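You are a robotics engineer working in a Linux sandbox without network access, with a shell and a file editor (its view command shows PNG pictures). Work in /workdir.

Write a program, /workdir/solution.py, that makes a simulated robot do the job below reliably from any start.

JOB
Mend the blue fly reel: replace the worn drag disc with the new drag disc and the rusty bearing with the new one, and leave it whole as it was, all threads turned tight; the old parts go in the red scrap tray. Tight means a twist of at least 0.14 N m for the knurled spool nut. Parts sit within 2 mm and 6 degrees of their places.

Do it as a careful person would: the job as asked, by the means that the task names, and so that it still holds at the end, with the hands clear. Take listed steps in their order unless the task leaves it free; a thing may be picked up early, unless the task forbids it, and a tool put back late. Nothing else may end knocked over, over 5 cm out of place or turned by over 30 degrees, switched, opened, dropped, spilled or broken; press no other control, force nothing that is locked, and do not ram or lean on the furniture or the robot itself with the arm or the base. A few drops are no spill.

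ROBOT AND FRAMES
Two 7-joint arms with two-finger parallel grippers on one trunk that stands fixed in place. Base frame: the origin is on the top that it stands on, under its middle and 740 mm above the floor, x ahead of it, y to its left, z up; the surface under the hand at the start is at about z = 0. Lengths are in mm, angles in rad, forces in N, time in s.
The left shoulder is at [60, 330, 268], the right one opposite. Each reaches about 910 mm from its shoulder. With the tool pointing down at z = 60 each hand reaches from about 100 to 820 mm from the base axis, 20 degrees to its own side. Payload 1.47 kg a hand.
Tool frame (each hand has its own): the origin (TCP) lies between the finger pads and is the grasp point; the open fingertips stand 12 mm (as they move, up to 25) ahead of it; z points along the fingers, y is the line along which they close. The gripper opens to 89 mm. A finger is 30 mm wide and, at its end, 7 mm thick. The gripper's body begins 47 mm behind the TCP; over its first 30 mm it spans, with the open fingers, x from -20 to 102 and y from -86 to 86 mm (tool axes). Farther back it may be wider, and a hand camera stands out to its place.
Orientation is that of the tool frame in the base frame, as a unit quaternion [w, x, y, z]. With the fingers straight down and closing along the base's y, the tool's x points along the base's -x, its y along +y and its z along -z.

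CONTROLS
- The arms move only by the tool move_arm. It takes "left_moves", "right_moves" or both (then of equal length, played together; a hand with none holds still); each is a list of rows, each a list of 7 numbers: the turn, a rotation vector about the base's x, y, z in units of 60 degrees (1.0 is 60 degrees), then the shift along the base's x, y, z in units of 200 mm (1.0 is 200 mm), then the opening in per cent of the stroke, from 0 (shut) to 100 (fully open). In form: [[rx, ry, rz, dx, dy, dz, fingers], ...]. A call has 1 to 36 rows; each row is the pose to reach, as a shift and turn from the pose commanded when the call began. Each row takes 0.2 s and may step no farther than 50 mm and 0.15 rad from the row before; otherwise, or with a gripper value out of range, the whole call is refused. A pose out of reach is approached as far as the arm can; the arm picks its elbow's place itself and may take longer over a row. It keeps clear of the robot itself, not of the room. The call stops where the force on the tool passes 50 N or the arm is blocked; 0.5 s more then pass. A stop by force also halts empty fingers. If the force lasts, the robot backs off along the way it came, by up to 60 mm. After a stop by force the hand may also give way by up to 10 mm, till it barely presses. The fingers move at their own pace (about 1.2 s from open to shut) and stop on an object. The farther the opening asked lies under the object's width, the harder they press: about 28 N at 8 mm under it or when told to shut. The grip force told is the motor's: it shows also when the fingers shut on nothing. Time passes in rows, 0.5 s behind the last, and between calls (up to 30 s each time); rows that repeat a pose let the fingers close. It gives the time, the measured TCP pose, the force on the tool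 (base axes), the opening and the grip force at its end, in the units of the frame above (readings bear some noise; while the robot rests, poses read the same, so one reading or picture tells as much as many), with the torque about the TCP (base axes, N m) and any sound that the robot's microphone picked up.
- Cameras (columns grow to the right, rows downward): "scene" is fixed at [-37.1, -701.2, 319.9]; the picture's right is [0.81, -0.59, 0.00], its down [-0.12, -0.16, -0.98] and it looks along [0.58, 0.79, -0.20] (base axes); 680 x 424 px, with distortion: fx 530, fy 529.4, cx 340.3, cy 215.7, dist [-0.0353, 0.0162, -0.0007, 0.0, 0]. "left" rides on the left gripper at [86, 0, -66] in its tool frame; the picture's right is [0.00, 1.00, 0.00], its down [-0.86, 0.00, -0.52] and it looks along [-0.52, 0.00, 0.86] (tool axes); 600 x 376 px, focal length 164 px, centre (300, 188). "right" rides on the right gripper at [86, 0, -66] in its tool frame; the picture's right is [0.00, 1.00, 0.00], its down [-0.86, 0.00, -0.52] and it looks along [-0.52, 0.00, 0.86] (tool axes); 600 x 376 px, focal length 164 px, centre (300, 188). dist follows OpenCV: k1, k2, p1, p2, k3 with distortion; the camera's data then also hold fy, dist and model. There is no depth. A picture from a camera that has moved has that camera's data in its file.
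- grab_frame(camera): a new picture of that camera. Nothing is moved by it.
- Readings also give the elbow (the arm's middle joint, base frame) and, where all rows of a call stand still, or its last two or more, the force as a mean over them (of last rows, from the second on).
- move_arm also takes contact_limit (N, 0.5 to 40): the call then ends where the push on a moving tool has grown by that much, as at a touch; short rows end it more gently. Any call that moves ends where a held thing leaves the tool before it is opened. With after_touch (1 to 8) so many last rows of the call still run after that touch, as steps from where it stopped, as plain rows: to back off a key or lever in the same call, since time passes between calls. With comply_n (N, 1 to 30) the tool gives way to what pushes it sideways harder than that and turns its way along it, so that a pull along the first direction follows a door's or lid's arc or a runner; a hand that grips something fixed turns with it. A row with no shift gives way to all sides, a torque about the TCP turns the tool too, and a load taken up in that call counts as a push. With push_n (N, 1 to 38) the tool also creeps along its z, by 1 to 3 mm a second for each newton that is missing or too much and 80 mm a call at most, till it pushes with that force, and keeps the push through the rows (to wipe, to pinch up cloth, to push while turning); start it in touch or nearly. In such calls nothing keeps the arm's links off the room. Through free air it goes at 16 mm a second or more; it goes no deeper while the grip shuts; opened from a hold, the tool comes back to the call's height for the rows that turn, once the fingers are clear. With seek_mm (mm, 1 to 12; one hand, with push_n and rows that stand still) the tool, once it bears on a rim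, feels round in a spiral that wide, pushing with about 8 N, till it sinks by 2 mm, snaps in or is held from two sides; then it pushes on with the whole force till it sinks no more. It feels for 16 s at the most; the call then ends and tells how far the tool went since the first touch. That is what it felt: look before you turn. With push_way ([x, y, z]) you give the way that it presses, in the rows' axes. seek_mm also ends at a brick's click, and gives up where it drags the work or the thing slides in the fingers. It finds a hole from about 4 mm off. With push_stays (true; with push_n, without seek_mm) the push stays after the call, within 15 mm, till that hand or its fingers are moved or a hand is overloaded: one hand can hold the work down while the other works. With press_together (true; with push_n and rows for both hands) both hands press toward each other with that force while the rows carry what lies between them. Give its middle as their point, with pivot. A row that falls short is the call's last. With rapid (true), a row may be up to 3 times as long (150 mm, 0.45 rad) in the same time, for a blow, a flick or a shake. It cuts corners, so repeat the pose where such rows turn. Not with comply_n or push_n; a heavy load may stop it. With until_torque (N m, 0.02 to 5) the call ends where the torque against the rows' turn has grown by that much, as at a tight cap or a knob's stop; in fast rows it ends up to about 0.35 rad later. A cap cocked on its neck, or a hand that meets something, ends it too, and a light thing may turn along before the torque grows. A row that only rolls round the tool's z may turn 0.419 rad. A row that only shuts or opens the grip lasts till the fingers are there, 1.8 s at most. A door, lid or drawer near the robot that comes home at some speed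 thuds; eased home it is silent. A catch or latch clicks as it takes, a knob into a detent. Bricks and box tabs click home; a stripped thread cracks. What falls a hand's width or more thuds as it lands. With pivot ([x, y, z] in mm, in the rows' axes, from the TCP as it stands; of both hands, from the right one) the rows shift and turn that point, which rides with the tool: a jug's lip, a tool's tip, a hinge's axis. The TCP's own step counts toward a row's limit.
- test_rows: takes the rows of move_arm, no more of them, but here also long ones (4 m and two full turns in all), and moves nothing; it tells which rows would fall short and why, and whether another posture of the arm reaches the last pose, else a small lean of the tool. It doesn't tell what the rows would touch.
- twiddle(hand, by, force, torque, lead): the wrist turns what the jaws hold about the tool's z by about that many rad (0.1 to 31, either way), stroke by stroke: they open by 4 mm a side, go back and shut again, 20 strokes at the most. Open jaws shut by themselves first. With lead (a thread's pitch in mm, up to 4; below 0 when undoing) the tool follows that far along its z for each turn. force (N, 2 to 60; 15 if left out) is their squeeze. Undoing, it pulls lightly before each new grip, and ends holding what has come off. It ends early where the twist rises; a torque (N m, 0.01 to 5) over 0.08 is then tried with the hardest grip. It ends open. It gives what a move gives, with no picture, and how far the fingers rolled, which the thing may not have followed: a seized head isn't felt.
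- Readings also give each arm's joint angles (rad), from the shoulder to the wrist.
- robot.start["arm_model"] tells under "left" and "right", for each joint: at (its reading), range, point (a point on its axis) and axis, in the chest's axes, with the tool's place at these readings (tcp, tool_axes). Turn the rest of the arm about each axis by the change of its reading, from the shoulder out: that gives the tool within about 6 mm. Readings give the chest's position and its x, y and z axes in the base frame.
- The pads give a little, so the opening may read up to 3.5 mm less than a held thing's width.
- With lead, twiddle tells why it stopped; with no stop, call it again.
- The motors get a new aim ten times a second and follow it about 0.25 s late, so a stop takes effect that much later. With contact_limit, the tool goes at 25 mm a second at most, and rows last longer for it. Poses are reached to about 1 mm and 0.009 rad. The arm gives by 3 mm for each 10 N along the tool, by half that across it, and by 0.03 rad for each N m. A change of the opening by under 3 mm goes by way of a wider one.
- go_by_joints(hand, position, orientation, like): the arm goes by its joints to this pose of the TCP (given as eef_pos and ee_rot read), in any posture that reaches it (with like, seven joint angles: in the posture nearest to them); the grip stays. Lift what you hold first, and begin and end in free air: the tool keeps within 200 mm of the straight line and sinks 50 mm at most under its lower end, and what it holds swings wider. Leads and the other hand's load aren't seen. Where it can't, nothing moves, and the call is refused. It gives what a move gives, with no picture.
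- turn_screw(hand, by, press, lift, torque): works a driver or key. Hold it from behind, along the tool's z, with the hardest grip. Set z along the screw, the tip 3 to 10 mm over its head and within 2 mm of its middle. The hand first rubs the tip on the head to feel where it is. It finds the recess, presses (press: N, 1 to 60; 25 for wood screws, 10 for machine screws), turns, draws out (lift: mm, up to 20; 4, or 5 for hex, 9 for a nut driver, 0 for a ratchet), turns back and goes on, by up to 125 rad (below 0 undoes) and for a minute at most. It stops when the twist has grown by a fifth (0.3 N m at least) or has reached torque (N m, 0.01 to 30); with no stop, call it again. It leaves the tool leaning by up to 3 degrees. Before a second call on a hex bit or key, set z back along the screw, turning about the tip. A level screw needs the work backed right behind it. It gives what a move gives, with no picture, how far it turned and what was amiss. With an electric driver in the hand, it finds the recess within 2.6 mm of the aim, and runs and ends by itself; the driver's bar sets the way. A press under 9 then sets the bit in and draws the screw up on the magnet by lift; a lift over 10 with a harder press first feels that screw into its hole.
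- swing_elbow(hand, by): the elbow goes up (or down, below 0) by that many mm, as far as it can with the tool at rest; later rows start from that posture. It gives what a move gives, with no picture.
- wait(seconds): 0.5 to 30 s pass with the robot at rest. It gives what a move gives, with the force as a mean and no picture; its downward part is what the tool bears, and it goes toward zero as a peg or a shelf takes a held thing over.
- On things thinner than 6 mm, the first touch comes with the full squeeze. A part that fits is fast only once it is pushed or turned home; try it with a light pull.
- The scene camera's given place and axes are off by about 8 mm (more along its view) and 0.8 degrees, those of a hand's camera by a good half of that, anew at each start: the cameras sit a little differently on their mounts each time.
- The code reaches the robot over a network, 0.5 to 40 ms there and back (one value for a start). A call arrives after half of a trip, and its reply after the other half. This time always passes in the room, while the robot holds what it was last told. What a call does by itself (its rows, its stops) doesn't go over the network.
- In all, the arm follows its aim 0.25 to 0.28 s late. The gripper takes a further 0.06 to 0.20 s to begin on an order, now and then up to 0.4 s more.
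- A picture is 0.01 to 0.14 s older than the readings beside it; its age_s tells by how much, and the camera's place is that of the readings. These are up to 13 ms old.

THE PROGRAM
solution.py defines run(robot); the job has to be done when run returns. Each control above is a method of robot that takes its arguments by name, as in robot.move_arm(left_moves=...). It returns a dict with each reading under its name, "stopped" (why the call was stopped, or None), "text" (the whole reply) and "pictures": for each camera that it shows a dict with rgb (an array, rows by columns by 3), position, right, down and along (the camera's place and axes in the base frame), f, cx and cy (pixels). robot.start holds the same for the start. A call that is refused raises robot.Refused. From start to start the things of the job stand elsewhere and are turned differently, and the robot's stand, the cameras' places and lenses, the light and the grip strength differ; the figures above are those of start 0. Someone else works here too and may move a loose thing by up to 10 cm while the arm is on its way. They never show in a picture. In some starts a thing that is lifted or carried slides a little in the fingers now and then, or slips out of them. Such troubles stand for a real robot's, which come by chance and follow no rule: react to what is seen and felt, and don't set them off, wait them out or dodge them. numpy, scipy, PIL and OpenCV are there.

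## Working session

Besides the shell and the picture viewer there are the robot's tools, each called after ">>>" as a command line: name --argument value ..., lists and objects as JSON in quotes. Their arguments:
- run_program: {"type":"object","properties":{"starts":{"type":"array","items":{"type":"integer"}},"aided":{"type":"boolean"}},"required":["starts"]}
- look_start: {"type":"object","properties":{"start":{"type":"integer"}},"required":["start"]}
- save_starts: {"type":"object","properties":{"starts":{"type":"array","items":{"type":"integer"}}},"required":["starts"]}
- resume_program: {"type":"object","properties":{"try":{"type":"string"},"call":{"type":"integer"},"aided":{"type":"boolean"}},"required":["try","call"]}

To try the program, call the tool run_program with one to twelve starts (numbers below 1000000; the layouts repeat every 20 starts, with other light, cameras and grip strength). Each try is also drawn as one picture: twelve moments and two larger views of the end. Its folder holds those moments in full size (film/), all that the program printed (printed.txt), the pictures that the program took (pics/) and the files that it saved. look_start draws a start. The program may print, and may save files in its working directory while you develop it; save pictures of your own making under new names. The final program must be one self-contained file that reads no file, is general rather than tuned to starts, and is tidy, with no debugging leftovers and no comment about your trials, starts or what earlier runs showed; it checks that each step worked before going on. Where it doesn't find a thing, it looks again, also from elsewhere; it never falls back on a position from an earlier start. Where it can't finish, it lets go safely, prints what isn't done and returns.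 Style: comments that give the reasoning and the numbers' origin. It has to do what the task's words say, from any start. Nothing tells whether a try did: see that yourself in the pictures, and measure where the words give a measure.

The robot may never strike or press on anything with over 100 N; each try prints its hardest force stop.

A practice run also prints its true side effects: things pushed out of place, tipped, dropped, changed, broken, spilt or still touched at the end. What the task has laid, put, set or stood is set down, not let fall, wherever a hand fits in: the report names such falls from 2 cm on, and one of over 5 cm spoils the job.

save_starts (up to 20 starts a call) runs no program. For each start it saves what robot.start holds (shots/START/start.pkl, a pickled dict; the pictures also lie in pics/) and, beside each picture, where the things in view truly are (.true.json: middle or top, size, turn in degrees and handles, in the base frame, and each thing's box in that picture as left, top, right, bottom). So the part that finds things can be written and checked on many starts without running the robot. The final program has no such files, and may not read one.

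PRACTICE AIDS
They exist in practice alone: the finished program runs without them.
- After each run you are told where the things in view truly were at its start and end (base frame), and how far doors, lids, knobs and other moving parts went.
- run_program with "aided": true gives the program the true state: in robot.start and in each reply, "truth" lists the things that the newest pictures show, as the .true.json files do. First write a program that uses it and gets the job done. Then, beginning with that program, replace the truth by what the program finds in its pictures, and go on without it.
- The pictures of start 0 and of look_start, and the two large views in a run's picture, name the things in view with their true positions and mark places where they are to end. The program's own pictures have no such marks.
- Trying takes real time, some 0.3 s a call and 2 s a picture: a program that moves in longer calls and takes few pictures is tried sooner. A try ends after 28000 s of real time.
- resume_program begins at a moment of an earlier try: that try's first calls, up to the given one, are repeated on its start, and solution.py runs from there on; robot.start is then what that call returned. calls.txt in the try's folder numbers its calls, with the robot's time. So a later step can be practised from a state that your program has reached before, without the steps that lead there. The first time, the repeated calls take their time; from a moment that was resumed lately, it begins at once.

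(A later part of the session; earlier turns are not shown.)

```bash
cd /workdir; cat src/60_crew.py src/65_rescue.py
```

```text
# ------------------------------------------------------------------------ getting about and looking

def prefer(direction, weight):
    """A cost of headings that grows with their angle from a direction."""
    return lambda heading: weight * abs(wrap(heading - direction))


class Crew:
    """The two hands.  One works at a time, while the other waits high up."""

    def __init__(self, robot, bench):
        readings = dict(robot.start)
        self.hands = [Hand(robot, side, readings) for side in ("right", "left")]
        self.hand, self.bench = self.hands[0], bench
        self.held = None          # the part in the fingers
        self.hang = 0.0           # how far its underside is below the TCP
        self.held_lean = 0.0      # the hand's lean at which that part is level
        self.seen = []            # the loose things in the newest picture
        self.tried = []           # the poses in which it has reached for fallen parts
        self.start_views = [View(robot.start["pictures"][hand.side], hand) for hand in self.hands
                            if hand.side in robot.start["pictures"]]

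    @property
    def travel_height(self):
        return OVER_REEL + (self.hang if self.held else tip_length(20.0))

    def least_height(self, pose):
        """A part is carried just clear of what is under it, so that it stays upright if it falls."""
        if not self.held:
            return self.travel_height
        rim = at_height(pose.xy + self.held.radius * rays(16), pose.z - self.hang)
        spare = self.bench.headroom(np.vstack([rim, hand_outline(pose, self.hand.gap)]), [self.held])
        return min(pose.z - spare + CLEARANCE, self.travel_height)

    def best_hand(self, *places):
        """The working hand, unless the other one is clearly better placed."""
        return min(self.hands, key=lambda hand: sum(map(hand.strain, places)) + 60 * (hand is not self.hand))

    def use(self, hand):
        if hand is not self.hand or hand.winding > 1.7:
            self.rest()
            self.hand = hand

    def rest(self):
        """Parks the working hand.  Up there the arm has room to take its plain posture again."""
        pose = self.hand.rest_pose()
        self.approach(pose.xy, pose.z, cost=prefer(pose.heading, 100))
        if self.hand.winding > 0.75:
            self.hand.unwind()

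    def rise(self):
        """Straight up till the hand can travel, gently while something may still be in the way."""
        hand = self.hand
        start = hand.pose
        top = self.least_height(start)
        for _ in range(3):
            if hand.pose.z > top - 3 or hand.go(start.at(top), step=10, contact_limit=20):
                return

    def stances(self, xy, z, low, shift, headings, cost):
        """Poses over a place, best first: with room round the hand down to the height low, the
        wrist not near its stop, and no more turning or leaning than needed."""
        hand, rated = self.hand, []
        azimuth = hand.azimuth(xy)
        for heading in [azimuth, *np.radians(np.arange(0, 360, 15))] if headings is None else headings:
            tcp = xy - shift * unit(heading)
            leans = [self.held_lean] if self.held else hand.leans(tcp, z)
            for lean, wrist in product(leans, wrap(heading - azimuth) + np.array([-2 * np.pi, 0, 2 * np.pi])):
                # A lean only helps along the arm; the elbow helps the wrist a little past its stop.
                if abs(wrist) < (0.3 if lean else 3.6) and hand.ceiling(tcp, lean) >= z:
                    pose = Pose(tcp, z, azimuth + wrist, lean)
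                    room = self.bench.room_for_hand(pose.at(low), hand.opening, self.held)
                    rated.append((3 * max(0, 30 - room) + 100 * max(0, abs(wrist) - 2.6) + 3 * abs(wrist)
                                  + 5 * abs(pose.heading - hand.pose.heading) + 500 * np.sqrt(abs(lean))
                                  + 0.2 * hand.strain(tcp) + cost(heading), pose))
        return [pose for _, pose in sorted(rated, key=lambda pair: pair[0])]

    def routes(self, goal):
        """Paths to a pose, best first: direct, drawn in towards the shoulder, or over everything."""
        hand, start = self.hand, self.hand.pose
        if self.held:
            start = start.at(max(start.z, self.travel_height))

        def drawn_in(pose, reach, z):
            xy = hand.shoulder + min(reach, hand.distance(pose.xy)) * unit(hand.azimuth(pose.xy))
            return Pose(xy, z, pose.heading, *hand.leans(xy, z)[:1])

        def vias(reach, z):
            return [drawn_in(start, reach, z), drawn_in(goal, reach, z)]

        def toll(path):                   # what slips out over bare table is easy to pick up again
            over_things = self.bench.level_at(np.array([pose.xy for pose in path])) > 0
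            return len(path) + (5 * over_things.sum() if self.held else 0)

        nearer, top = min(hand.distance(start.xy), hand.distance(goal.xy)), max(start.z, goal.z)
        options = [[], [start._replace(heading=goal.heading)], [goal._replace(heading=start.heading)],
                   vias(np.inf, top), *(vias(max(nearer - k, 250), top) for k in (0, 80, 160)),
                   vias(600, max(top, OVER_LEAFLET))]
        paths = [hand.path(start, *option, goal) for option in options]
        rooms = [self.room_along(path) for path in paths]
        paths = sorted((path for path, room in zip(paths, rooms) if room >= min(25.0, max(rooms)) - 5), key=toll)
        return (self.lowered(start, path) for path in paths) if self.held else paths

    def lowered(self, start, path):
        """A path as low as a held part may go."""
        poses = [start, *self.hand.path(start, *path, step=19)]
        heights = [pose.z if pose.z > self.travel_height + 5 else self.least_height(pose) for pose in poses]
        return self.hand.path(self.hand.pose, *map(Pose.at, poses, ndimage.maximum_filter1d(heights, 3)), step=30)

    def approach(self, xy, z=None, low=None, shift=0.0, headings=None, cost=lambda heading: 0.0):
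        """Brings the hand over a place, in a pose from which it can go straight down to low.
        With a shift, the point over the place lies that far from the tool towards the camera."""
        z = z or self.travel_height
        self.rise()
        goal = self.get_over([pose.at(low or z) for pose in self.stances(xy, z, low or z, shift, headings, cost)], z)
        if goal is None:
            self.hand.barred.append(xy)
            raise Setback(f"the {self.hand.side} hand cannot get to {np.round(xy)}")
        return goal.at(z)

    def get_over(self, goals, z):
        """Brings the hand to the height z over the first of the poses that the arm can go down to."""
        hand = self.hand
        for goal in goals:
            for path in self.routes(goal.at(z)):
                objection = hand.test(path + hand.path(goal.at(z), goal))
                if not objection:
                    self.travel(path)
                    return goal
                if "no clear posture" in objection:
                    break
        return None

    def room_along(self, path):
        return min(self.bench.room_for_hand(pose, self.hand.opening, self.held) for pose in path)

    def travel(self, path):
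        """Follows a path, feeling its way if it is not known to be clear."""
        arrived = self.hand.play(path, **({} if self.room_along(path) > 5 else {"contact_limit": 6}))
        self.check_hold()
        if not arrived:
            raise Setback(f"the {self.hand.side} hand was held up on its way")

    def check_hold(self):
        """The fingers are told to shut 10 mm or more under a part's width, and do so if it is gone."""
        if self.held and self.hand.gap < max(self.hand.opening + 5, 0.8):
            part, self.held = self.held, None
            part.xy, part.yaw = self.hand.pose.xy, part.yaw + self.hand.pose.heading
            raise Setback(f"the {part.name} has left the fingers")

    def lower(self, goal):
        """Takes the open fingers down round a part; a touch on the way means that they missed."""
        hand = self.hand
        hand.go(goal.at(hand.pose.z))
        for above in (14.0, 1.0):
            z = goal.z + above
            if hand.pose.z > z + 2 and not hand.go(goal.at(z), step=5, contact_limit=6) and hand.pose.z > z + 3:
                raise Setback("the fingers met something on their way down")
            hand.settle(goal.at(z - 1), tolerance=0.6 if above < 2 else 1.5)

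    def release(self):
        """Opens a little and draws back: along the fingers if they lean, and then up."""
        part, hand, pose = self.held, self.hand, self.hand.pose
        part.yaw = wrap(part.yaw + pose.heading)
        hand.set_gap(hand.gap + 8)
        self.held = None
        if abs(pose.lean) > 0.2:
            back = pose.position - pose.rotation.apply([0, 0, 45])
            hand.go(pose._replace(xy=back[:2], z=back[2]), step=10, contact_limit=10)
        self.rise()

    def set_down(self, pose, level, doubt=6):
        """Lowers the held part till it bears, and lets go if that is near the height expected."""
        part, hand, z = self.held, self.hand, level + self.hang
        if hand.go(pose.at(z + doubt), step=5, contact_limit=4):
            hand.go(pose.at(z - doubt), step=1.5, contact_limit=3)
        self.check_hold()
        if hand.pose.z > z + doubt + 2:
            raise Setback(f"the {part.name} met something on its way down")
        part.xy, part.level = hand.pose.xy + tip_length(hand.gap) * np.sin(pose.lean) * unit(pose.heading), level
        self.release()

    def look(self, view=None, lost=None):
        """Takes a picture and notes where it shows the tray and the parts that lie in it or on
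        the table.  Unless a part is lost, it can only have been moved by about 100 mm."""
        bench, view = self.bench, view or self.hand.look()
        tray = spot_tray(view)
        bench.tray = tray or bench.tray
        bench.add(view)
        rated = []
        for part in bench.parts:
            if part.on_spindle or part is self.held:
                continue
            for merit, foot in spot_part(view, part, bench.level_at):
                moved = 100.0 if part.xy is None or part is lost else length(foot[:2] - part.xy)
                if moved < 130 and foot[2] <= TRAY_FLOOR:
                    rated.append((merit + 0.25 * (moved < 20), part, foot))
        self.seen = []
        for merit, part, foot in sorted(rated, key=lambda found: -found[0]):
            taken = any(other is part or length(other.foot - foot) < other.radius for other in self.seen)
            if merit > 0.55 and not taken and not on_robot(foot[:2]):       # other shapes stay under 0.5
                part.xy, part.level = foot[:2], foot[2]
                self.seen.append(part)
        self.seen += ["tray"] if tray else []
        return view

    def sweep(self, near=None, lost=None):
        """Takes one picture after another: from both sides of a place, then all over the table."""
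        bench, places = self.bench, []
        if near is not None:
            z = 230.0 if bench.lookup(bench.from_tall, near) > 60 else OVER_LEAFLET
            hand = self.hand if self.held else self.best_hand(near)
            places += [(hand, near, z, turn) for turn in (1.5, -1.5)]
        for hand in sorted(self.hands, key=lambda hand: hand is not self.hand)[:1 if self.held else 2]:
            for reach, azimuth in ((330, 0.9), (330, 0.2), (600, 0.6), (600, 0.0), (400, -0.7)):
                xy = hand.shoulder + reach * unit(-hand.sign * azimuth)
                if bench.lookup(bench.from_edge, xy) > 120:
                    places.append((hand, xy, OVER_LEAFLET, 0.0))
        for hand, xy, z, turn in places:
            self.use(hand)
            try:
                self.approach(xy, z, shift=50.0, cost=prefer(hand.azimuth(xy) + turn, 60))
            except Setback:
                continue
            yield self.look(lost=lost)

    def search(self, thing, last=None):
        """Looks for the tray or a part till a picture shows it."""
        if not any(thing in self.seen for _ in self.sweep(last, thing)):
            raise Setback(f"the {getattr(thing, 'name', thing)} does not show on the table")

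    def find_reel(self):
        """Brings both hands to rest, and looks for the reel on the way and then from nearer by."""
        found = [spot_reel(self.look(view)) for view in self.start_views]
        for hand in self.hands:           # up first: the hands may start close to each other
            hand.go(hand.pose.at(min(hand.rest_pose().z, hand.ceiling(hand.pose.xy))))
        for hand in sorted(self.hands, key=lambda hand: -hand.sign * hand.position[1]):
            self.hand = hand
            self.rest()
            found.append(spot_reel(self.look()))
        merit, place = best(found)
        views = self.sweep(place.xy if merit > 0.25 else None)
        while merit < 0.45:               # a board that is half out of the picture stays under that
            view = next(views, None)
            if view is None:
                raise GiveUp("the reel is nowhere to be seen")
            merit, place = spot_reel(view)
        self.bench.reel = place
        self.bench.redraw()

    def measure_reel(self):
        """Calibrates the working hand's camera and the reel's place from three sides or more."""
        hand, views = self.hand, []
        for turn, z, shift in ((0.0, 170, 40), (2.1, 115, 0), (-2.1, 115, 0), (-1.0, 130, 0), (1.0, 130, 0)):
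            xy = self.bench.reel.xy
            self.approach(xy, z, shift=shift, cost=prefer(hand.azimuth(xy) + turn, 200))
            views.append(self.look())
            place, misfit = calibrate(hand, views)
            if misfit < 0.3:              # a good fit leaves a tenth of a pixel
                self.bench.reel = place
                if len(views) >= 3:
                    return views[0]
            else:
                views.pop()
                hand.mount = np.zeros(6)
        raise GiveUp("the reel cannot be measured")


# ------------------------------------------------------------------------- getting a part back

def landing(part, upright):
    """Given the lean at which a held part would be upright: the lean at which to let go of it, and
    how much is then left to do.  If it cannot be turned far enough to topple the right way, it is
    stood on its edge for a second go, or else laid upside down where there is more room."""
    tilts = np.abs(wrap(upright - LEANS, np.pi if part.either_way else 2 * np.pi))
    topples = tilts < np.arctan2(part.radius, part.face / 2) - 0.14
    left = np.where(topples, tilts, np.minimum(2 + 6 * np.abs(tilts - 1.53), 4 + np.pi - tilts)) + 0.4 * np.abs(LEANS)
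    return LEANS[left.argmin()], left.min()


def body_distance(part, lie, points):
    """How far points are outside a part."""
    along = (points - lie.middle) @ lie.axis
    out, up = length(points - lie.middle - along[..., None] * lie.axis), along + part.face / 2
    return np.min([np.max([tube.inner - out, out - tube.outer, tube.bottom - up, up - tube.top], 0)
                   for tube in part.tubes], 0)


def pinches(part, lie):
    """The ways in which level fingers can close on a part: across a solid piece, on the wall of a
    hollow one, or on both faces.  Each is a heading, a width, and points halfway between the pads."""
    for heading, tube in product(angle_of(lie.axis) + np.radians(np.arange(0, 360, 15)), part.tubes):
        across = at_height(unit(heading + np.pi / 2), 0.0)
        width = tube.outer - np.sqrt(tube.inner ** 2 - FINGER_HALF ** 2) if tube.inner else 2 * tube.outer
        line = lie.middle + np.outer(np.linspace(tube.bottom, tube.top, 5) - part.face / 2, lie.axis)
        if abs(across @ lie.axis) < 0.3 and width < STROKE - 10:
            for aside in {tube.outer - width / 2, width / 2 - tube.outer}:
                yield heading, width, line + aside * across
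        elif abs(across @ lie.axis) > 0.85 and abs(lie.axis[:2] @ unit(heading)) < 0.1 and tube.outer >= part.radius:
            upward = directions([0, 0, 1] - lie.axis[2] * lie.axis)
            yield heading, tube.top - tube.bottom, line[2] + np.outer(tube.outer - np.linspace(2, 9, 5), upward)


class Rescuer(Crew):
    """A part that has slipped may lie anywhere and anyhow: in the frame, on edge, upside down.  It
    is brought to free table and turned upright by gripping it with one lean and letting go with
    another, so that the job can go on from there."""

    def inspect(self, part, xy, reach):
        """Fits the part to pictures from all round a place, steep and slanting ones by turns."""
        self.use(self.best_hand(xy))
        hand, views, z = self.hand, [], max(self.travel_height, SPINDLE_TOP + 2 * part.radius)
        hand.go(hand.pose.at(max(z, hand.pose.z)), step=20, contact_limit=20)
        hand.set_gap(STROKE)
        for turn, out in zip(np.linspace(-2.6, 2.6, 6), (70, 140) * 3):
            direction = hand.azimuth(xy) + turn
            poses = self.stances(xy + out * unit(direction), z, z, CAMERA_OUT, None, prefer(direction, 200))
            if self.get_over([pose for pose in poses[:6] if self.bench.room_for_hand(pose, STROKE, part) > 15], z):
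                views.append(hand.look())
        views = [view for view in views if view.shows(at_height(xy, BOARD_TOP))]
        return find_lie(views or [hand.look()], part, xy, reach, self.bench)

    def locate(self, part):
        """Looks closely where the part was lost, then wherever a view from high up suggests."""
        found, visited = [], []

        def places():
            yield part.xy, 100
            for view in self.sweep(part.xy):
                guess = find_lie([view], part, view.position[:2], 0.9 * view.position[2], self.bench, visited)
                if guess.merit > 0.3:
                    yield guess.middle[:2], 40

        for xy, reach in places():
            visited.append(xy)
            lie = self.inspect(part, xy, reach)
            if lie.merit > 0.15 and length(lie.middle[:2] - xy) > 45:
                lie = self.inspect(part, lie.middle[:2], 30)
            found.append(lie)
            if lie.merit > 0.28:
                break
        if best(found).merit < 0.15:
            raise GiveUp(f"the {part.name} is nowhere to be seen")
        return best(found)

    def awkwardness(self, pose):
        """Leaning outward lowers the wrist and folds the arm, and the wrist's turn is limited."""
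        wrist = pose.heading - self.hand.azimuth(pose.xy)
        return 5 * abs(pose.lean) + 20 * max(0.0, pose.lean * np.cos(wrist) - 0.4) + 10 * max(0.0, abs(wrist) - 2.3)

    def grips(self, part, lie):
        """Ways to take the part as it lies, best first: well on the pads, with room round the
        hand, turning it as far upright as may be, and unlike those tried there before.  Each is a
        merit, the pose, the width and the lean at which to let go."""
        azimuth, rated = self.hand.azimuth(lie.middle[:2]), []
        for (heading, width, line), lean in product(pinches(part, lie), (*LEANS[2::5], LEANS[-1])):
            pose = Pose(np.zeros(2), 0.0, azimuth + wrap(heading - azimuth), lean)
            axes, tip = pose.rotation.as_matrix(), tip_length(width)
            tcps = line.mean(0) - [(x, 0, tip - depth) for x in sorted(range(-18, 19, 3), key=abs) for depth in (-4, 0, 3, 6, 10)] @ axes.T
            touched = (line - tcps[:, None]) @ axes
            on_pad = np.minimum(FINGER_HALF - np.abs(touched[..., 0]), tip - touched[..., 2])
            hold = np.clip((on_pad + 3) / 8, 0, 1).mean(1)
            points = tcps[:, None] + hand_outline(pose, width + 6)
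            clear = np.minimum(self.bench.clearance(points, part), body_distance(part, lie, points)).min(1)
            merits = 40 * hold + 150 * np.minimum(hold, 0.5) + 6 * np.minimum(clear, 3) + 80 * np.minimum(clear, 0.7)
            pose = pose._replace(xy=tcps[merits.argmax(), :2], z=tcps[merits.argmax(), 2])
            end_lean, left = landing(part, lean + np.arctan2(lie.axis[:2] @ unit(heading), lie.axis[2]))
            askew = abs(axes[:, 1] @ lie.axis)
            if askew > 0.5:               # held by its faces, it can only be stood on its edge
                end_lean, left, askew = 0.0, 2.0, 0.3 * abs(lie.axis[2])
            tried = sum(length(other.position - pose.position) < 15 and abs(other.heading - pose.heading) < 0.4
                        for other in self.tried)
            rated.append((merits.max() - 25 * left - 40 * askew - self.awkwardness(pose) - 25 * tried,
                          pose, width, end_lean))
        return sorted(rated, key=lambda grip: -grip[0])

    def salvage(self, part, lie):
        """Takes the part as it lies and sets it down on free table, as near upright as it gets."""
        self.use(self.best_hand(part.xy))
        hand, grips = self.hand, self.grips(part, lie)[:40]
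        pose = self.get_over([grip[1] for grip in grips], max(self.travel_height + 5, lie.middle[2] + part.radius + 45))
        if pose is None:
            hand.barred.append(part.xy)
            raise Setback(f"the {hand.side} hand cannot get at the {part.name}")
        self.tried.append(pose)
        width, end_lean = next(grip[2:] for grip in grips if grip[1] is pose)
        hand.set_gap(width + 6)
        self.lower(pose)
        hand.set_gap(width - 13)
        if not -6 < hand.gap - width < 3:
            hand.set_gap(width + 6)
            raise Setback(f"the fingers did not close on the {part.name}")
        rims = pose.rotation.inv().apply(lie.middle - hand.position + np.vstack([
            tube.outer * spokes(lie.axis, 24) + (z - part.face / 2) * lie.axis for tube in part.tubes for z in tube[2:]]))
        hangs = [-pose._replace(lean=lean).rotation.apply(rims)[:, 2].min() for lean in np.linspace(pose.lean, end_lean, 7)]
        self.held, self.hang, self.held_lean = part, max(hangs), 0.0
        self.rise()
        self.check_hold()

        def merit(goal):
            return (min(self.bench.room_for_hand(goal, width, part), 30) - 0.1 * length(goal.xy - spots[0])
                    - self.awkwardness(goal) - abs(goal.heading - pose.heading))
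        spots = self.bench.spots(part, hand.strain)
        goals = [Pose(xy, hangs[-1], hand.azimuth(xy) + turn, end_lean) for xy in spots for turn in np.arange(-2.5, 2.6, 0.5)]
        goal = self.get_over(sorted(goals, key=merit, reverse=True), self.travel_height)
        if goal is None:
            raise Setback(f"there is no room to turn the {part.name} over")
        self.hang = hangs[-1]
        self.set_down(goal, 0.0, doubt=12)

    def retrieve(self, part):
        """Goes on till the part lies flat on the table or in the tray, with room for the fingers."""
        for _ in range(6):
            lie = self.locate(part)
            part.xy = lie.middle[:2]
            part.level = min(float(self.bench.level_at(part.xy)), TRAY_FLOOR)
            upright = (abs(lie.axis[2]) if part.either_way else lie.axis[2]) > 0.9
            if (upright and lie.middle[2] - part.face / 2 < part.level + 3.5
                    and self.bench.room(part.foot, [part]) > part.radius + 8):
                return
            self.salvage(part, lie)
        raise Setback(f"the {part.name} does not stay upright")
```

```bash
cd /workdir; cat src/70_job.py; cat dev/inject.py; cat dev/hook.py; cat dev/build.sh
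```

```text
# --------------------------------------------------------------------------------------- the job

class Repair(Rescuer):
    """The handling of the parts."""

    def __init__(self, robot):
        parts = reel_parts()
        super().__init__(robot, Bench(parts))
        self.nut, self.spool, self.old_bearing, self.clutch, self.old_disc, self.disc, self.bearing = parts
        self.handle = 0.0         # the direction in which the spool's handle stood at first
        self.nut_threaded = True

    def survey(self):
        """Finds everything before the reel is opened."""
        self.find_reel()
        self.use(max(self.hands, key=lambda hand: hand.strain(self.bench.reel.xy) + hand.sign))
        self.measure_reel()
        self.use(next(hand for hand in self.hands if hand is not self.hand))
        view = self.measure_reel()
        for part in self.bench.parts:
            if part.on_spindle:
                part.xy, part.level = self.bench.reel.xy, part.seat
            elif part.xy is None:
                self.search(part)
        self.handle = spool_turn(view, self.spool)
        if not self.bench.tray:
            self.search("tray")
        self.bench.kept[self.spool] = self.best_spot(self.spool)        # it needs the most room

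    def best_spot(self, part):
        return self.bench.spots(part, lambda xy: np.minimum(*(hand.strain(xy) for hand in self.hands)))[0]

    def grip_cost(self, part, blind):
        """Prefers a grip from which the wrist can turn the part the way it sits in the reel, for
        the spool one with the fingers on either side of its handle's direction, and a heading
        unlike those from which the camera has failed to see the part."""
        azimuth = self.hand.azimuth(self.bench.reel.xy)

        def cost(heading):
            wrist = abs(wrap(heading - part.yaw - azimuth, part.period)) if part.period else 0.0
            beside_handle = abs(np.sin(heading - self.handle - part.yaw)) if part is self.spool else 0.0
            return (150 * max(0.0, wrist - 1.6) + 40 * beside_handle
                    + 100 * sum(abs(wrap(heading - other)) < 0.9 for other in blind))
        return cost

    def measure_turn(self, part):
        """The disc's steel hub shows its square only when seen from straight above."""
        self.approach(part.xy, shift=CAMERA_OUT - 15)
        view = self.look()
        if part in self.seen:
            part.yaw = square_turn(view, part) - self.bench.reel.yaw
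        return part in self.seen and length(part.xy - view.position[:2]) < 45

    def hover(self, part):
        """Brings the fingers over a part till a picture from there shows it still under them."""
        blind = []
        for _ in range(6):
            self.use(self.best_hand(part.xy, *self.destination(part)))
            self.rise()
            self.hand.set_gap(part.width + (8 if part.on_spindle else 14))
            if part is not self.disc or part.on_spindle or self.measure_turn(part):
                before = part.xy
                pose = self.approach(part.xy, low=part.level + part.grip_height + tip_length(part.width),
                                     cost=self.grip_cost(part, blind))
                if part.on_spindle:
                    return pose
                view = self.look()
                if part is self.spool and part in self.seen:
                    part.yaw = wrap(spool_turn(view, part) - self.handle)
                if part in self.seen and length(part.xy - before) < (3 if part.period else 12):
                    return pose._replace(xy=part.xy)
            if part not in self.seen:
                blind.append(self.hand.pose.heading)
                self.search(part, part.xy)
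        raise Setback(f"the {part.name} does not stay in view")

    def destination(self, part):
        """The places to which the hand may have to take a part."""
        if part in (self.old_bearing, self.old_disc):
            return self.bench.tray.to_base([(-40, 0), (40, 0)])
        return [self.best_spot(part) if part.on_spindle else self.bench.reel.xy]

    def pick(self, part):
        """Grips a part and lifts it.  Tells whether it is in the middle of upright fingers."""
        pose = self.hover(part)
        hand, tip = self.hand, tip_length(part.width)

        def grip(aside):
            tips = part.foot + [0, 0, part.grip_height + (FINGER_HALF - abs(aside)) * np.sin(abs(pose.lean))]
            tcp = tips - pose.rotation.apply([-aside, 0, tip])
            return pose._replace(xy=tcp[:2], z=tcp[2])

        # Leaning fingers take the part near their lower corner, and upright ones stand aside if
        # something is in the way.
        aside = np.clip(60 * pose.lean, -10, 10) or max(
            (0, 5, -5, 10, -10), key=lambda aside: min(self.bench.room_for_hand(grip(aside), hand.gap, part), 4))
        pose = grip(aside)
        self.lower(pose)
        if part is self.nut and self.nut_threaded:
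            hang = hand.pose.z - part.level
            self.unscrew()
        else:
            hand.set_gap(part.width - 10)
            hang = hand.pose.z - part.level
        if abs(hand.gap - part.width) > 3:
            hand.set_gap(part.width + 8)
            raise Setback(f"the fingers did not close on the {part.name}")
        self.held, self.hang, self.held_lean, part.on_spindle = part, hang, pose.lean, False
        part.yaw -= hand.pose.heading           # while it is held, its turn counts from the hand's
        self.rise()
        self.check_hold()
        return aside == 0

    def unscrew(self):
        hand = self.hand
        for _ in range(6):                      # about six turns, and a call manages two and a half
            before = hand.pose.z
            reply = hand.call("twiddle", hand=hand.side, by=-31, force=25, lead=-THREAD_PITCH, torque=0.5)
            self.nut.level = min(self.nut.level + hand.pose.z - before, SPINDLE_TOP)
            if "come off" in (reply["stopped"] or ""):
                self.nut_threaded = False
                hand.set_gap(self.nut.width - 10)
                return
            hand.opening = hand.gap
        raise Setback("the spool nut does not come off")

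    def lay_aside(self):
        """Lays the held part on free table."""
        for spot in self.bench.spots(self.held, self.hand.strain):
            try:
                pose = self.approach(spot, low=self.hang)
                return self.set_down(pose, 0.0)
            except Setback:
                if not self.held:
                    raise
        raise GiveUp(f"there is no place to lay the {self.held.name} down")

    def put_aside(self, part):
        if part.on_spindle or part.level > 0:
            self.pick(part)
            self.lay_aside()

    def look_at_tray(self):
        for _ in range(4):
            tray = self.bench.tray
            self.approach(tray.xy, shift=30.0, cost=lambda heading: 50 * abs(np.cos(heading - tray.yaw)))
            self.look()
            if "tray" not in self.seen:
                self.search("tray", tray.xy)
            elif length(self.bench.tray.xy - tray.xy) < 30:
                return
        raise Setback("the tray does not stay in view")

    def scrap(self, part):
        """Sets an old part down in the tray: the disc in one half, the bearing in the other, with
        the fingers opening along the tray's length."""
        self.pick(part)
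        self.look_at_tray()
        tray = self.bench.tray
        spots = [tray.to_base([side * (17 if part is self.old_disc else 34), 0]) for side in (-1, 1)]
        other = self.old_bearing if part is self.old_disc else self.old_disc
        spot = max(spots, key=lambda xy: length(xy - other.xy) if other in self.seen else -self.hand.distance(xy))
        pose = self.approach(spot, low=TRAY_FLOOR + self.hang, cost=lambda heading: 50 * abs(np.cos(heading - tray.yaw)))
        self.set_down(pose, TRAY_FLOOR)
        self.look_at_tray()
        if part not in self.seen or not self.bench.in_tray(part):
            raise Setback(f"the {part.name} does not show in the tray")

    def present(self, part, wrist=None):
        """Fetches a part and holds it just over the spindle, turned as it sits in the reel, or
        with the wrist wound back by a given angle."""
        if not self.pick(part):                 # an awkward grip is changed on free table
            self.lay_aside()
            self.pick(part)
        hand, xy = self.hand, self.bench.reel.xy
        expected = hand.position - [0, 0, self.hang]
        offset = (fit_part(hand.look(), part, expected, 12.0) - expected)[:2] @ unit(hand.pose.heading)
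        self.check_hold()
        if abs(offset) > 3.5:
            raise Setback(f"the {part.name} sits {abs(offset):.0f} mm off in the fingers")
        headings = np.arange(0, 6.2, part.period) - part.yaw if part.period else None
        cost = prefer(hand.azimuth(xy) + (wrist or 0), 100 if wrist else 0)
        pose = self.approach(xy, low=part.seat + self.hang, shift=offset / 2, headings=headings, cost=cost)
        pose = pose.at(SPINDLE_TOP + 3 + self.hang)
        if hand.go(pose, step=4, contact_limit=4):
            hand.settle(pose)
        self.check_hold()
        return pose

    def check_seated(self, part):
        part.xy, part.level, part.on_spindle = self.bench.reel.xy, part.seat, True
        self.hand.set_gap(STROKE)
        view = self.look()
        foot = fit_part(view, part, part.foot, 2.0)
        if likeness(view, part, foot, slice(2, 8)) < 0.4:      # the spindle hides some of it
            part.on_spindle = False
            raise Setback(f"the {part.name} does not show in its place")
        return view

    def push_on(self, level):
        """Pushes the held part down the spindle, feeling for the hole if it bears above a level.
        Feeling round with a part that is home would only work it out of the fingers."""
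        hand = self.hand
        rows = int(hand.pose.z - self.hang - level) // 3 + 5        # in free air it creeps 3 mm a row
        for options in ({"rows": rows}, {"seek_mm": 4}, {"seek_mm": 4}):
            hand.press(5, **options)
            self.check_hold()
            if hand.pose.z - self.hang < level + 2.5:
                return True
        return False

    def fit(self, part):
        """Puts a part on the spindle; the height at which it bears tells that it is home.  A disc
        that rests on top of its square seat is tried a little turned."""
        pose, hand = self.present(part), self.hand
        for turn in (0, 5, -5, 11, -11) if part is self.disc else (0,):
            if turn:
                hand.go(pose._replace(z=hand.pose.z + 3, heading=pose.heading + np.radians(turn)), step=3)
            if self.push_on(part.seat):
                self.release()
                return self.check_seated(part)
        raise Setback(f"the {part.name} does not go down to its seat")

    def screw_on(self, nut):
        """Starts the nut by half a turn under a light push, so that it holds when the fingers
        first open, then runs it down and tightens it."""
        if self.nut_threaded:
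            self.pick(nut)
            self.lay_aside()
        self.present(nut, wrist=1.4)
        hand = self.hand
        hand.press(6, seek_mm=2)
        self.check_hold()
        hand.press(6, turn=-2.9, rows=10, until_torque=0.12)
        self.check_hold()
        self.held, self.nut_threaded = None, True
        nut.on_spindle, nut.xy, nut.level = True, self.bench.reel.xy, SPINDLE_TOP - 1
        hand.set_gap(nut.width + 8)
        for _ in range(5):
            # The fingers are kept high on the nut, or they would push the spool's handle round.
            hand.settle(hand.pose._replace(xy=nut.xy, z=nut.level + 3.7 + tip_length(nut.width)))
            reply = hand.call("twiddle", hand=hand.side, by=31, force=20, lead=THREAD_PITCH, torque=NUT_TORQUE)
            hand.opening = hand.gap
            nut.level = max(nut.level - THREAD_PITCH * reply["fingers rolled"] / (2 * np.pi), nut.seat)
            if reply["stopped"]:
                break
        self.rise()
        if "torque asked" not in (reply["stopped"] or "") or nut.level > nut.seat + 1.5:
            raise Setback(f"the spool nut did not run down and tighten ({reply['stopped']})")
        self.check_seated(nut)

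    def turn_back(self, spool):
        """The spool runs free, so if it has been turned, its handle is led back loosely."""
        hand = self.hand
        for _ in range(3):
            self.approach(spool.xy, shift=CAMERA_OUT - 15)
            now = spool_turn(self.look(), spool)
            error = wrap(now - self.handle)
            if abs(error) < np.radians(4):
                return
            hand.set_gap(HANDLE_WIDTH + 14)
            z = SPOOL_FACE + 12 + tip_length(HANDLE_WIDTH)
            pose = self.approach(spool.xy + HANDLE_ORBIT * unit(now), low=z, headings=(now, now + np.pi))
            self.lower(pose.at(z))
            hand.set_gap(HANDLE_WIDTH)
            turns = np.linspace(0, -np.clip(error, -1.2, 1.2), int(abs(error) / 0.05) + 2)[1:]
            hand.play([Pose(spool.xy + HANDLE_ORBIT * unit(now + turn), z, pose.heading + turn) for turn in turns],
                      contact_limit=4)
            hand.set_gap(HANDLE_WIDTH + 14)
        raise GiveUp("the spool's handle does not stay where it stood")

    def recover(self, part):
        """Frees the hand after a setback and finds the part again."""
        self.rise()
        if self.held:
            self.lay_aside()
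        elif not part.on_spindle:
            self.retrieve(part)

    def insist(self, step, part):
        for attempt in range(7):
            try:
                if attempt:
                    self.recover(part)
                return step(part)
            except Setback as setback:
                print(f"Trying again: {setback}.")
        raise GiveUp(f"no attempt with the {part.name} worked")

    def steps(self):
        return [("take off the", self.put_aside, self.nut), ("take off the", self.put_aside, self.spool),
                ("scrap the", self.scrap, self.old_bearing), ("take off the", self.put_aside, self.clutch),
                ("scrap the", self.scrap, self.old_disc), ("fit the", self.fit, self.disc),
                ("fit the", self.fit, self.clutch), ("fit the", self.fit, self.bearing),
                ("fit the", self.fit, self.spool), ("tighten the", self.screw_on, self.nut),
                ("turn back the", self.turn_back, self.spool)]


def run(robot):
    repair = Repair(robot)
    steps = repair.steps()
    try:
        repair.survey()
        while steps:
            repair.insist(*steps[0][1:])
            steps.pop(0)
        print("The reel is mended and the old parts are in the tray.")
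    except (GiveUp, Setback, robot.Refused) as reason:
        print(f"Stopped: {reason}. Not done: {', '.join(f'{verb} {part.name}' for verb, _, part in steps)}.")
    try:
        if repair.held:
            repair.lay_aside()
        repair.rest()
    except (GiveUp, Setback, robot.Refused) as reason:
        print(f"The hand could not be cleared: {reason}.")
# ---- dev: drops things on purpose
import random as _rnd
_INJ={'first':_rnd.choice(_FIRST),'step':-1,'left':0,'target':None}
_call0=Hand.call
def _call(self,control,**kw):
    rp=_S['rep']; key=self.side+'_moves'
    if control=='move_arm' and rp.held and _INJ['left']>0 and 'push_n' not in kw and _tb.extract_stack()[-3].name=='travel' and not any(f.name=='salvage' for f in _tb.extract_stack()):
        rows=kw[key]; pos=self.aim_position+200*np.array(rows)[:,3:6]
        d=length(pos[:,:2]-rp.bench.reel.xy); T=_INJ['target']
        ok=[i for i in range(len(rows)) if abs(d[i]-T)<11 and pos[i,2]-rp.hang>50]
        if ok:
            _INJ['left']-=1; _INJ['target']=_rnd.uniform(*_RANGE); i=ok[0]
            rows=[list(r) for r in rows[:i+1]]
            _call0(self,control,**{key:rows})
            _call0(self,control,**{key:[[0]*6+[100*(self.gap+8)/STROKE]]}); self.robot.wait(seconds=1.0)
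            rep=dict(_call0(self,control,**{key:[[0]*6+[100*self.opening/STROKE]]})); rep['stopped']='dropped'
            self.look(); t=_S['truth'].get(_TN.get(rp.held.name,rp.held.name))
            _log('DROP',rp.held.name,'at d=%.0f'%d[i],t and ('-> d=%.0f'%length(t['centre'][:2]-rp.bench.reel.xy),t['centre'],t['foot_top_z'],'tilt',t['tilt']))
            return rep
    return _call0(self,control,**kw)
Hand.call=_call
_insist1=Repair.insist
def _insist(self,step,part):
    _INJ['step']+=1
    _INJ['left']=_PER if _INJ['step']>=_INJ['first'] else 0; _INJ['target']=_rnd.uniform(*_RANGE)
    return _insist1(self,step,part)
Repair.insist=_insist


# ================================================================= DEV HOOK (not in the final file)
import pickle as _pk, time as _time, traceback as _tb
_TN={'spool nut':'knurled spool nut','spool':'reel spool'}
_L=None; _S={'n':0,'truth':{},'rep':None,'calls':0,'clock':0}
def _log(*a):
    global _L
    if _L is None: _L=open('log.txt','w')
    print('[%d %.0f]'%(_S['calls'],_S['clock']),*a,file=_L,flush=True)
def _f(x,n=1): return np.round(np.asarray(x,float),n).tolist()
class _Robot:
    def __init__(s,r): s.r=r; s.start=r.start; s.Refused=r.Refused
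    def __getattr__(s,name):
        fn=getattr(s.r,name)
        def call(**kw):
            try: rep=fn(**kw)
            except s.r.Refused as e:
                _log('REFUSED',name,e); raise
            _S['calls']+=1; _S['clock']=rep.get('clock',_S['clock'])
            side=kw.get('hand') or kw.get('camera') or ('left' if 'left_moves' in kw else 'right')
            opt={k:(v if not isinstance(v,list) else len(v)) for k,v in kw.items() if k not in('hand',)}
            if name=='grab_frame':
                _S['truth']={t['name']:t for t in rep.get('truth') or []}
            elif name=='test_rows':
                if 'every row' not in rep['text']: _log('  test',rep['text'][-230:].replace('\n',' '))
            elif name!='wait':
                R=Rotation.from_quat(np.roll(rep[side+'_ee_rot'],-1)).apply([1,0,0])
                extra=[l for l in rep['text'].split('\n') if not l.startswith(('clock','left_','right_','chest','right joints','left joints','stopped'))]
                _log('  .',name,side[0],' '.join(f'{k[:7]}={v}' for k,v in opt.items()),rep[side+'_eef_pos'],'h%.0f'%np.degrees(angle_of(R)),'F',rep[side+'_ft_force'],'g',rep[side+'_finger_gap'],'el',_f(rep[side+'_elbow'],0),'j',_f(np.array(rep[side+'_joint angles'])[[0,1,2,6]]),rep['stopped'] or '',*extra)
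            return rep
        return call
_look0=Hand.look
def _look(self):
    v=_look0(self); _S['n']+=1; rp=_S['rep']; v.n=_S['n']; v.truth=_S['truth']
    P={k:x for k,x in v.picture.items() if k!='rgb'}
    P.update(png=cv2.imencode('.png',np.asarray(v.picture['rgb']))[1],truth=list(_S['truth'].values()),mount=self.mount.copy(),side=self.side,tcp=self.position,gap=self.gap,heading=self.pose.heading,
             held=rp.held.name if rp.held else None,hang=rp.hang,reel=rp.bench.reel and tuple(rp.bench.reel),tray=rp.bench.tray and tuple(rp.bench.tray),parts=[(p.name,p.on_spindle,p.xy,p.level) for p in rp.bench.parts],why=[f.name for f in _tb.extract_stack()[-8:-1] if f.name not in('w','_look','look','_clook')][-1])
    _pk.dump(P,open('v%03d.pkl'%_S['n'],'wb'))
    msg=''
    if rp.held:
        t=_S['truth'].get(_TN.get(rp.held.name,rp.held.name))
        if t: msg='HELD true offset %s dz %.1f tilt %s yaw %s'%(_f(turned(np.array(t['centre'][:2])-self.position[:2],-self.pose.heading)),t['foot_top_z'][0]-(self.position[2]-rp.hang),t['tilt'],t['yaw'])
    _log('PIC v%03d'%_S['n'],P['why'],msg)
    return v
Hand.look=_look
_clook0=Crew.look
def _clook(self,*a,**k):
    v=_clook0(self,*a,**k); out=[]
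    for p in self.bench.parts:
        t=_S['truth'].get(_TN.get(p.name,p.name))
        if p in self.seen: out.append(f"{p.name} {_f(p.foot,0)}"+(f" e{_f(p.xy-t['centre'][:2])}" if t else ' NO-TRUTH' if _S['truth'] else '')+(f" TILT{t['tilt']}" if t and t['tilt']>3 else ''))
        elif t and not p.on_spindle and p is not self.held and length(v.position[:2]-t['centre'][:2])<0.8*v.position[2]: out.append(f"(unseen {p.name} {t['centre']} t{t['tilt']})")
    if 'tray' in self.seen:
        t=_S['truth'].get('scrap tray'); out.append(f"tray {_f(self.bench.tray.xy,0)}"+(f" e{_f(self.bench.tray.xy-t['centre'][:2])}" if t else ''))
    _log('   sees',' | '.join(out)); return v
Crew.look=_clook
def _wrap(cls,name,after=None):
    fn=getattr(cls,name)
    def w(self,*a,**k):
        _log(name.upper(),self.hand.side,*[x.name if isinstance(x,Part) else _f(x,0) for x in a if isinstance(x,(Part,np.ndarray))])
        try: r=fn(self,*a,**k)
        except (Setback,GiveUp) as e:
            _log('!!',name,repr(e)); raise
        if after: after(self,r,*a)
        return r
    setattr(cls,name,w)
def _seated(self,v,part):
    f=fit_part(v,part,part.foot,2.0)
    _log('SEATED',part.name,'likeness %.2f'%likeness(v,part,f,slice(2,8)),[(n[:9],t['centre'][:2],t['foot_top_z'],t['yaw'],t['tilt']) for n,t in _S['truth'].items() if 'centre' in t and length(self.bench.reel.xy-t['centre'][:2])<50])
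for _n in ('put_aside','scrap','fit','screw_on','search','recover','pick','lay_aside','rest','present','turn_back','retrieve','salvage'): _wrap(Repair,_n)
_find0=find_lie; _CASES=[]
def find_lie(views,part,around,reach,*a):
    t0=_time.process_time(); lie=_find0(views,part,around,reach,*a)
    ts=[v.truth.get(_TN.get(part.name,part.name)) for v in views]; t=next((t for t in ts[::-1] if t),None)
    _log('LIE',part.name,'case %d n%d at %s merit %.2f'%(len(_CASES),len(views),_f(around,0),lie.merit),_f(lie.middle),'tilt %.0f dir %.0f'%(np.degrees(np.arccos(lie.axis[2])),np.degrees(angle_of(lie.axis))),
         t and 'TRUE %s t%s err %.1f'%(t['centre'],t['tilt'],length(lie.middle+lie.axis*(t['size'][2]-part.face)/2-t['centre'])),'cpu %.0f'%(_time.process_time()-t0))
    _CASES.append(dict(part=part.name,truth=t,close=[v.n for v in views],around=around,reach=reach,lie=tuple(lie),bare=np.packbits(a[0].bare))); _pk.dump(_CASES,open('cases.pkl','wb'))
    return lie
_lower0=Repair.lower
def _lower(self,goal):
    if self.tried and goal is self.tried[-1]:
        k,g=next((k,g) for k,g in enumerate(_S['grips']) if g[1] is goal)
        _log('GRIP #%d merit %.0f (best %.0f)'%(k,g[0],_S['grips'][0][0]),_f(goal.position),'h%.0f rel %.0f lean %.0f -> %.0f w%.0f'%(*np.degrees([goal.heading,goal.heading-self.hand.azimuth(goal.xy),goal.lean,g[3]]),g[2]),'clear %.1f'%self.bench.clearance(hand_outline(goal,g[2]+6),_S['gp']).min())
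    return _lower0(self,goal)
Repair.lower=_lower
_wrap(Repair,'grips',lambda s,r,p,l:_S.update(grips=r,gp=p))
_wrap(Repair,'measure_reel',lambda s,r:_log('REEL',_f(s.bench.reel.xy,2),_f(np.degrees(s.bench.reel.yaw),2),'mount',_f(s.hand.mount[:3]),_f(np.degrees(s.hand.mount[3:]),2)))
_wrap(Repair,'measure_turn',lambda s,r,p:_log('TURN',r,_f(np.degrees(p.yaw)),'true',_f(wrap((_S['truth'].get(p.name) or {'yaw':np.nan})['yaw'],90))))
_wrap(Repair,'check_seated',_seated)
_init0=Repair.__init__
def _init(self,robot): _init0(self,robot); _S['rep']=self
Repair.__init__=_init
_insist0=Repair.insist; _steps0=Repair.steps
def _dump(self,lost=None):
    _pk.dump(dict(step=_S['step'],calls=_S['calls'],lost=lost,
        parts=[dict(p.__dict__) for p in self.bench.parts] and [{k:v for k,v in p.__dict__.items() if k in ('on_spindle','xy','level','yaw')} for p in self.bench.parts],
        reel=tuple(self.bench.reel),tray=tuple(self.bench.tray),bare=np.packbits(self.bench.bare),mounts=[h.mount for h in self.hands],side=self.hand.side,handle=self.handle,nut=self.nut_threaded),open('%s%04d.pkl'%('lost' if lost else 'state',_S['calls']),'wb'))
_recover0=Repair.recover
def _recover(self,part):
    if not self.held: _dump(self,part.name)
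    return _recover0(self,part)
Repair.recover=_recover
def _insist(self,step,part):
    _log('STEP',part.name,'cpu %.0f'%_time.process_time())
    _S['step']=[i for i,(_,s,p) in enumerate(_steps0(self)) if s==step and p is part][0]; _dump(self)
    return _insist0(self,step,part)
Repair.insist=_insist
_run0=run
def run(robot):
    _S['truth']={t['name']:t for t in robot.start.get('truth') or []}
    try: _run0(_Robot(robot))
    except Exception:
        _log(_tb.format_exc()); print('CRASH',_tb.format_exc()[-300:])
    finally:
        b=_S['rep'].bench; cv2.imwrite('map.png',np.dstack([b.bare*255,np.clip(b.from_tall*2,0,255),(b.from_tall<=0)*255]).astype(np.uint8)[::-1,::-1]); _log('END cpu %.0f'%_time.process_time())
#!/bin/sh
# build.sh        -> solution.py with the logging hook;  build.sh final -> without
cd /workdir; cat src/*.py > solution.py; [ "$1" = final ] || cat dev/hook.py >> solution.py
python -m py_compile solution.py && wc -l solution.py
```

```bash
cd /workdir; cat dev/rl dev/sg dev/rep.py dev/resume.sh; ls runs | tail -14; dev/rl 022.75 | cut -c1-170 | head -60
```

```text
#!/bin/sh
# compact rescue log
for r in "$@"; do echo "== $r"; grep -E "DROP|LIE|GRIP #|!! salvage|!! lay|!! pick" /workdir/runs/$(echo $r | sed 's/\./_start/')/log.txt | sed -E 's/^\[([0-9]+) [0-9]+\]/\1/; s/\.0\b//g; s/ cpu.*//; s/LIE .* case/ L/; s/ at \[[^]]*\]//; s/Setback//; s/, /,/g; s/merit/m/; s/the fingers //' | cut -c1-125; done
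#!/bin/sh
dev/seg $1 $2 $3 400 | sed -E 's/el \[[^]]*\] j \[[^]]*\]//' | cut -c1-${4:-170}
def rep(f,a,b):
    f='/workdir/'+f; s=open(f).read(); assert a in s,(f,a); open(f,'w').write(s.replace(a,b))
def between(f,a,b,new):
    f='/workdir/'+f; s=open(f).read(); i=s.index(a); j=s.index(b,i) if b else len(s); open(f,'w').write(s[:i]+new+s[j:])
#!/bin/sh
# resume.sh runs/xxx/stateNNNN.pkl  -> solution.py that starts from that saved state (resume_program at call NNNN)
cd /workdir; dev/build.sh
cat >> solution.py <<EOF
import base64 as _b64
_ST=_pk.loads(_b64.b64decode("$(base64 -w0 $1)"))
def _survey(self):
    b=self.bench
    for p,d in zip(b.parts,_ST['parts']):
        for k in ('on_spindle','xy','level','yaw'): setattr(p,k,d[k])
    b.reel=Place(*_ST['reel']); b.tray=Place(*_ST['tray']); b.bare=np.unpackbits(_ST['bare'])[:b.bare.size].reshape(b.bare.shape)>0
    for h,m in zip(self.hands,_ST['mounts']):
        h.mount=m; h.opening=h.gap
        if h.side==_ST['side']: self.hand=h
    self.handle=_ST['handle']; self.nut_threaded=_ST['nut']; self.look()
Repair.survey=_survey
Repair.steps=lambda s:_steps0(s)[_ST['step']:]
_run1=run
def run(robot):
    robot.start.update(robot.wait(seconds=0.5)); robot.start['pictures']={}; _S['calls']=_ST['calls']+1
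    _run1(robot)
EOF
021_start5
021_start8
022_start72
022_start73
022_start74
022_start75
022_start76
022_start77
022_start80
022_start81
022_start84
022_start85
022_start88
022_start90
== 022.75
120 DROP clutch plate at d=29 ('-> d=25',[286,-79,48],[30,67],'tilt',25)
120 !! lay_aside ('the clutch plate has left the fingers')
149  L 0 n6 m 0.51 [285.4,-77.7,43.4] tilt 24 dir -61 TRUE [286,-79,48] t25 err 0.8
153 GRIP #0 m 158 (best 158) [295.6,-96.3,65.4] h-61 rel 0 lean -20 -> 4 w19 clear 2.6
187  L 1 n5 m 0.89 [376.1,60.6,1.1] tilt 0 dir -96 TRUE [376,61,6] t0 err 0.8
203 DROP worn drag disc at d=34 ('-> d=25',[287,-78,50],[17,83],'tilt',90)
231  L 2 n6 m 0.37 [286.6,-78,48.6] tilt 90 dir 122 TRUE [287,-78,50] t90 err 1.5
234 GRIP #0 m 139 (best 139) [291.5,-74.6,83.2] h32 rel 92 lean 0 -> 0 w9 clear 3.5
237 !! salvage ('met something on their way down')
265  L 3 n6 m 0.36 [286.5,-77.9,49.3] tilt 90 dir 121 TRUE [287,-78,50] t90 err 1
269 GRIP #0 m 143 (best 143) [285.3,-75.8,66.7] h-59 rel 2 lean 50 -> -40 w50 clear 0.7
279 !! salvage ('the left hand was held up on its way')
654 !! pick ('the left hand cannot get to [419. 298.]')
```

```bash
cd /workdir; cat dev/seg; awk -F'[][ ]' '$2>=266 && $2<=284' runs/022_start75/log.txt | cut -c1-230; ls runs/022_start75 | grep -v '^v' | head -30; sed -n '268,282p' runs/022_start75/calls.txt | cut -c1-200
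```

```text
#!/bin/sh
# seg run from to [width]
awk -v a=$2 -v b=$3 '{n=substr($1,2)+0} n>=a&&n<=b' runs/$1/log.txt | grep -v '!! \(present\|fit\|put_aside\|screw\|scrap\)\|\] PIC .*[a-z] $\|PUT_ASIDE\|\] FIT\|PRESENT' | sed -E 's/; the commanded pose is now the measured one//; s/move_arm //; s/stopped in row/STOP/; s/ \((left|right) hand\)//; s/the force on the tool changed by as much as was asked/contact/; s/tool went since the first touch/went/; s/test .*\(row/test (/; s/; it does with.*//; s/the arm would //; s/ of the arm reaches the last pose//; s/ reaches the last pose from here//; s/(left_mo|right_m)=/n/; s/\.0([],])/\1/g' | awk '/ test /{k=$0; sub(/.*test \( [0-9]*:/,"",k); gsub(/short by [^;]*;/,"",k); c[k]++; next} {for(k in c) print "     test x" c[k] k; delete c; print} END{for(k in c) print "     test x" c[k] k}' | cut -c1-${4:-200}
[267 573]   . move_arm l left_mo=20 [286.5, -69.7, 120.3] h-40 F [-0.2, -0.2, 0.7] g 88.8 el [82.0, 288.0, 561.0] j [0.5, -0.0, 0.5, 2.2] 
[268 574]   . move_arm l left_mo=3 [285.7, -77.1, 119.4] h-59 F [-0.1, -0.1, 0.3] g 88.8 el [90.0, 283.0, 562.0] j [0.5, 0.0, 0.5, 3.1] 
[269 576]   . move_arm l left_mo=1 [285.2, -76.4, 119.2] h-60 F [-0.2, 0.8, -0.6] g 55.7 el [86.0, 282.0, 562.0] j [0.5, 0.0, 0.5, 3.1] 
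[269 576] GRIP #0 merit 143 (best 143) [285.3, -75.8, 66.7] h-59 rel 2 lean 50 -> -40 w50 clear 0.7
[270 577]   . move_arm l left_mo=1 [285.2, -76.4, 119.2] h-60 F [0.2, 0.1, -0.6] g 55.7 el [86.0, 282.0, 562.0] j [0.5, 0.0, 0.5, 3.1] 
[271 579]   . move_arm l left_mo=8 contact=6 [285.6, -75.8, 80.1] h-60 F [0.0, -1.1, -0.3] g 55.7 el [117.0, 267.0, 553.0] j [0.5, 0.1, 0.5, 3.0] 
[272 580]   . move_arm l left_mo=3 contact=6 [284.7, -75.5, 68.8] h-60 F [-0.8, -1.2, 1.1] g 55.7 el [131.0, 263.0, 548.0] j [0.4, 0.2, 0.6, 2.9] 
[273 581]   . move_arm l left_mo=1 [285.4, -75.9, 67.9] h-60 F [-1.2, -1.5, 4.0] g 55.7 el [132.0, 263.0, 550.0] j [0.4, 0.2, 0.6, 2.9] 
[274 581]   . move_arm l left_mo=1 [285.2, -76.1, 67.8] h-60 F [-1.2, -1.4, 4.0] g 55.7 el [135.0, 265.0, 548.0] j [0.4, 0.2, 0.7, 2.9] 
[275 583]   . move_arm l left_mo=1 [285.6, -75.2, 66.8] h-59 F [0.6, 0.6, -0.1] g 49.5 el [137.0, 267.0, 547.0] j [0.4, 0.2, 0.7, 2.9] 
[276 586]   . move_arm l left_mo=7 contact=20 [285.7, -75.7, 130.4] h-59 F [-1.0, -0.1, -0.5] g 49.5 el [80.0, 283.0, 562.0] j [0.4, -0.0, 0.6, 3.1] 
[278 593]   . move_arm l left_mo=20 [182.8, 112.2, 54.3] h-52 F [1.0, -0.5, -0.2] g 49.5 el [-12.0, 180.0, 518.0] j [2.3, 0.6, -1.6, 2.3] 
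[279 596]   . move_arm l left_mo=20 [182.8, 113.3, 54.7] h20 F [-0.4, -0.1, -0.8] g 49.5 el [-90.0, 70.0, 278.0] j [2.3, 1.6, -1.7, 3.1]  left hand out of reach, approached as far as the arm can: row 12 (row 12: joint 6, 7 at its 
[279 596] !! salvage Setback('the left hand was held up on its way')
[279 596] !! retrieve Setback('the left hand was held up on its way')
[279 596] !! recover Setback('the left hand was held up on its way')
[279 596] RECOVER left worn drag disc
[279 596] LAY_ASIDE left
[280 596]   test left hand would fall short: row 2, 3, 4, 5, 6, 7, 8, 9, 10 (row 2: the arm would meet the robot's body; short by 12.0 mm and 0.017 rad; another posture of the arm reaches the last pose)
[281 596]   test left hand would fall short: row 5, 6, 7, 8, 9, 10, 11 (row 5: the arm would meet the robot's body; short by 5.0 mm and 0.0 rad; another posture of the arm reaches the last pose)
[282 596]   test left hand would fall short: row 2, 3, 4, 5, 6, 7, 8, 9, 10, 11 (row 2: joint 6, 7 at its end (1 is at the shoulder); short by 12.0 mm and 0.0 rad; another posture of the arm reaches the last pose)
[283 596]   test left hand would fall short: row 3, 4, 5, 6, 7, 8, 9, 10, 11, 12 (row 3: the arm would meet the robot's body; short by 12.0 mm and 0.017 rad; another posture of the arm reaches the last pose)
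[284 596]   test left hand would fall short: row 6, 7, 8, 9, 10, 11, 12 (row 6: the arm would meet the robot's body; short by 5.0 mm and 0.0 rad; another posture of the arm reaches the last pose)
calls.txt
cases.pkl
film
film.png
log.txt
lost0120.pkl
lost0203.pkl
lost0237.pkl
lost0654.pkl
lost0934.pkl
lost1214.pkl
map.png
pics
printed.txt
solution.py
state0041.pkl
state0060.pkl
state0078.pkl
state0103.pkl
state0187.pkl
268 574.5 s move_arm
269 575.9 s move_arm
270 576.6 s move_arm
271 578.8 s move_arm
272 579.9 s move_arm
273 580.6 s move_arm
274 581.4 s move_arm
275 582.7 s move_arm
276 585.8 s move_arm
277 586.1 s test_rows
278 593.0 s move_arm
279 595.9 s move_arm
280 596.0 s test_rows
281 596.0 s test_rows
282 596.1 s test_rows
```

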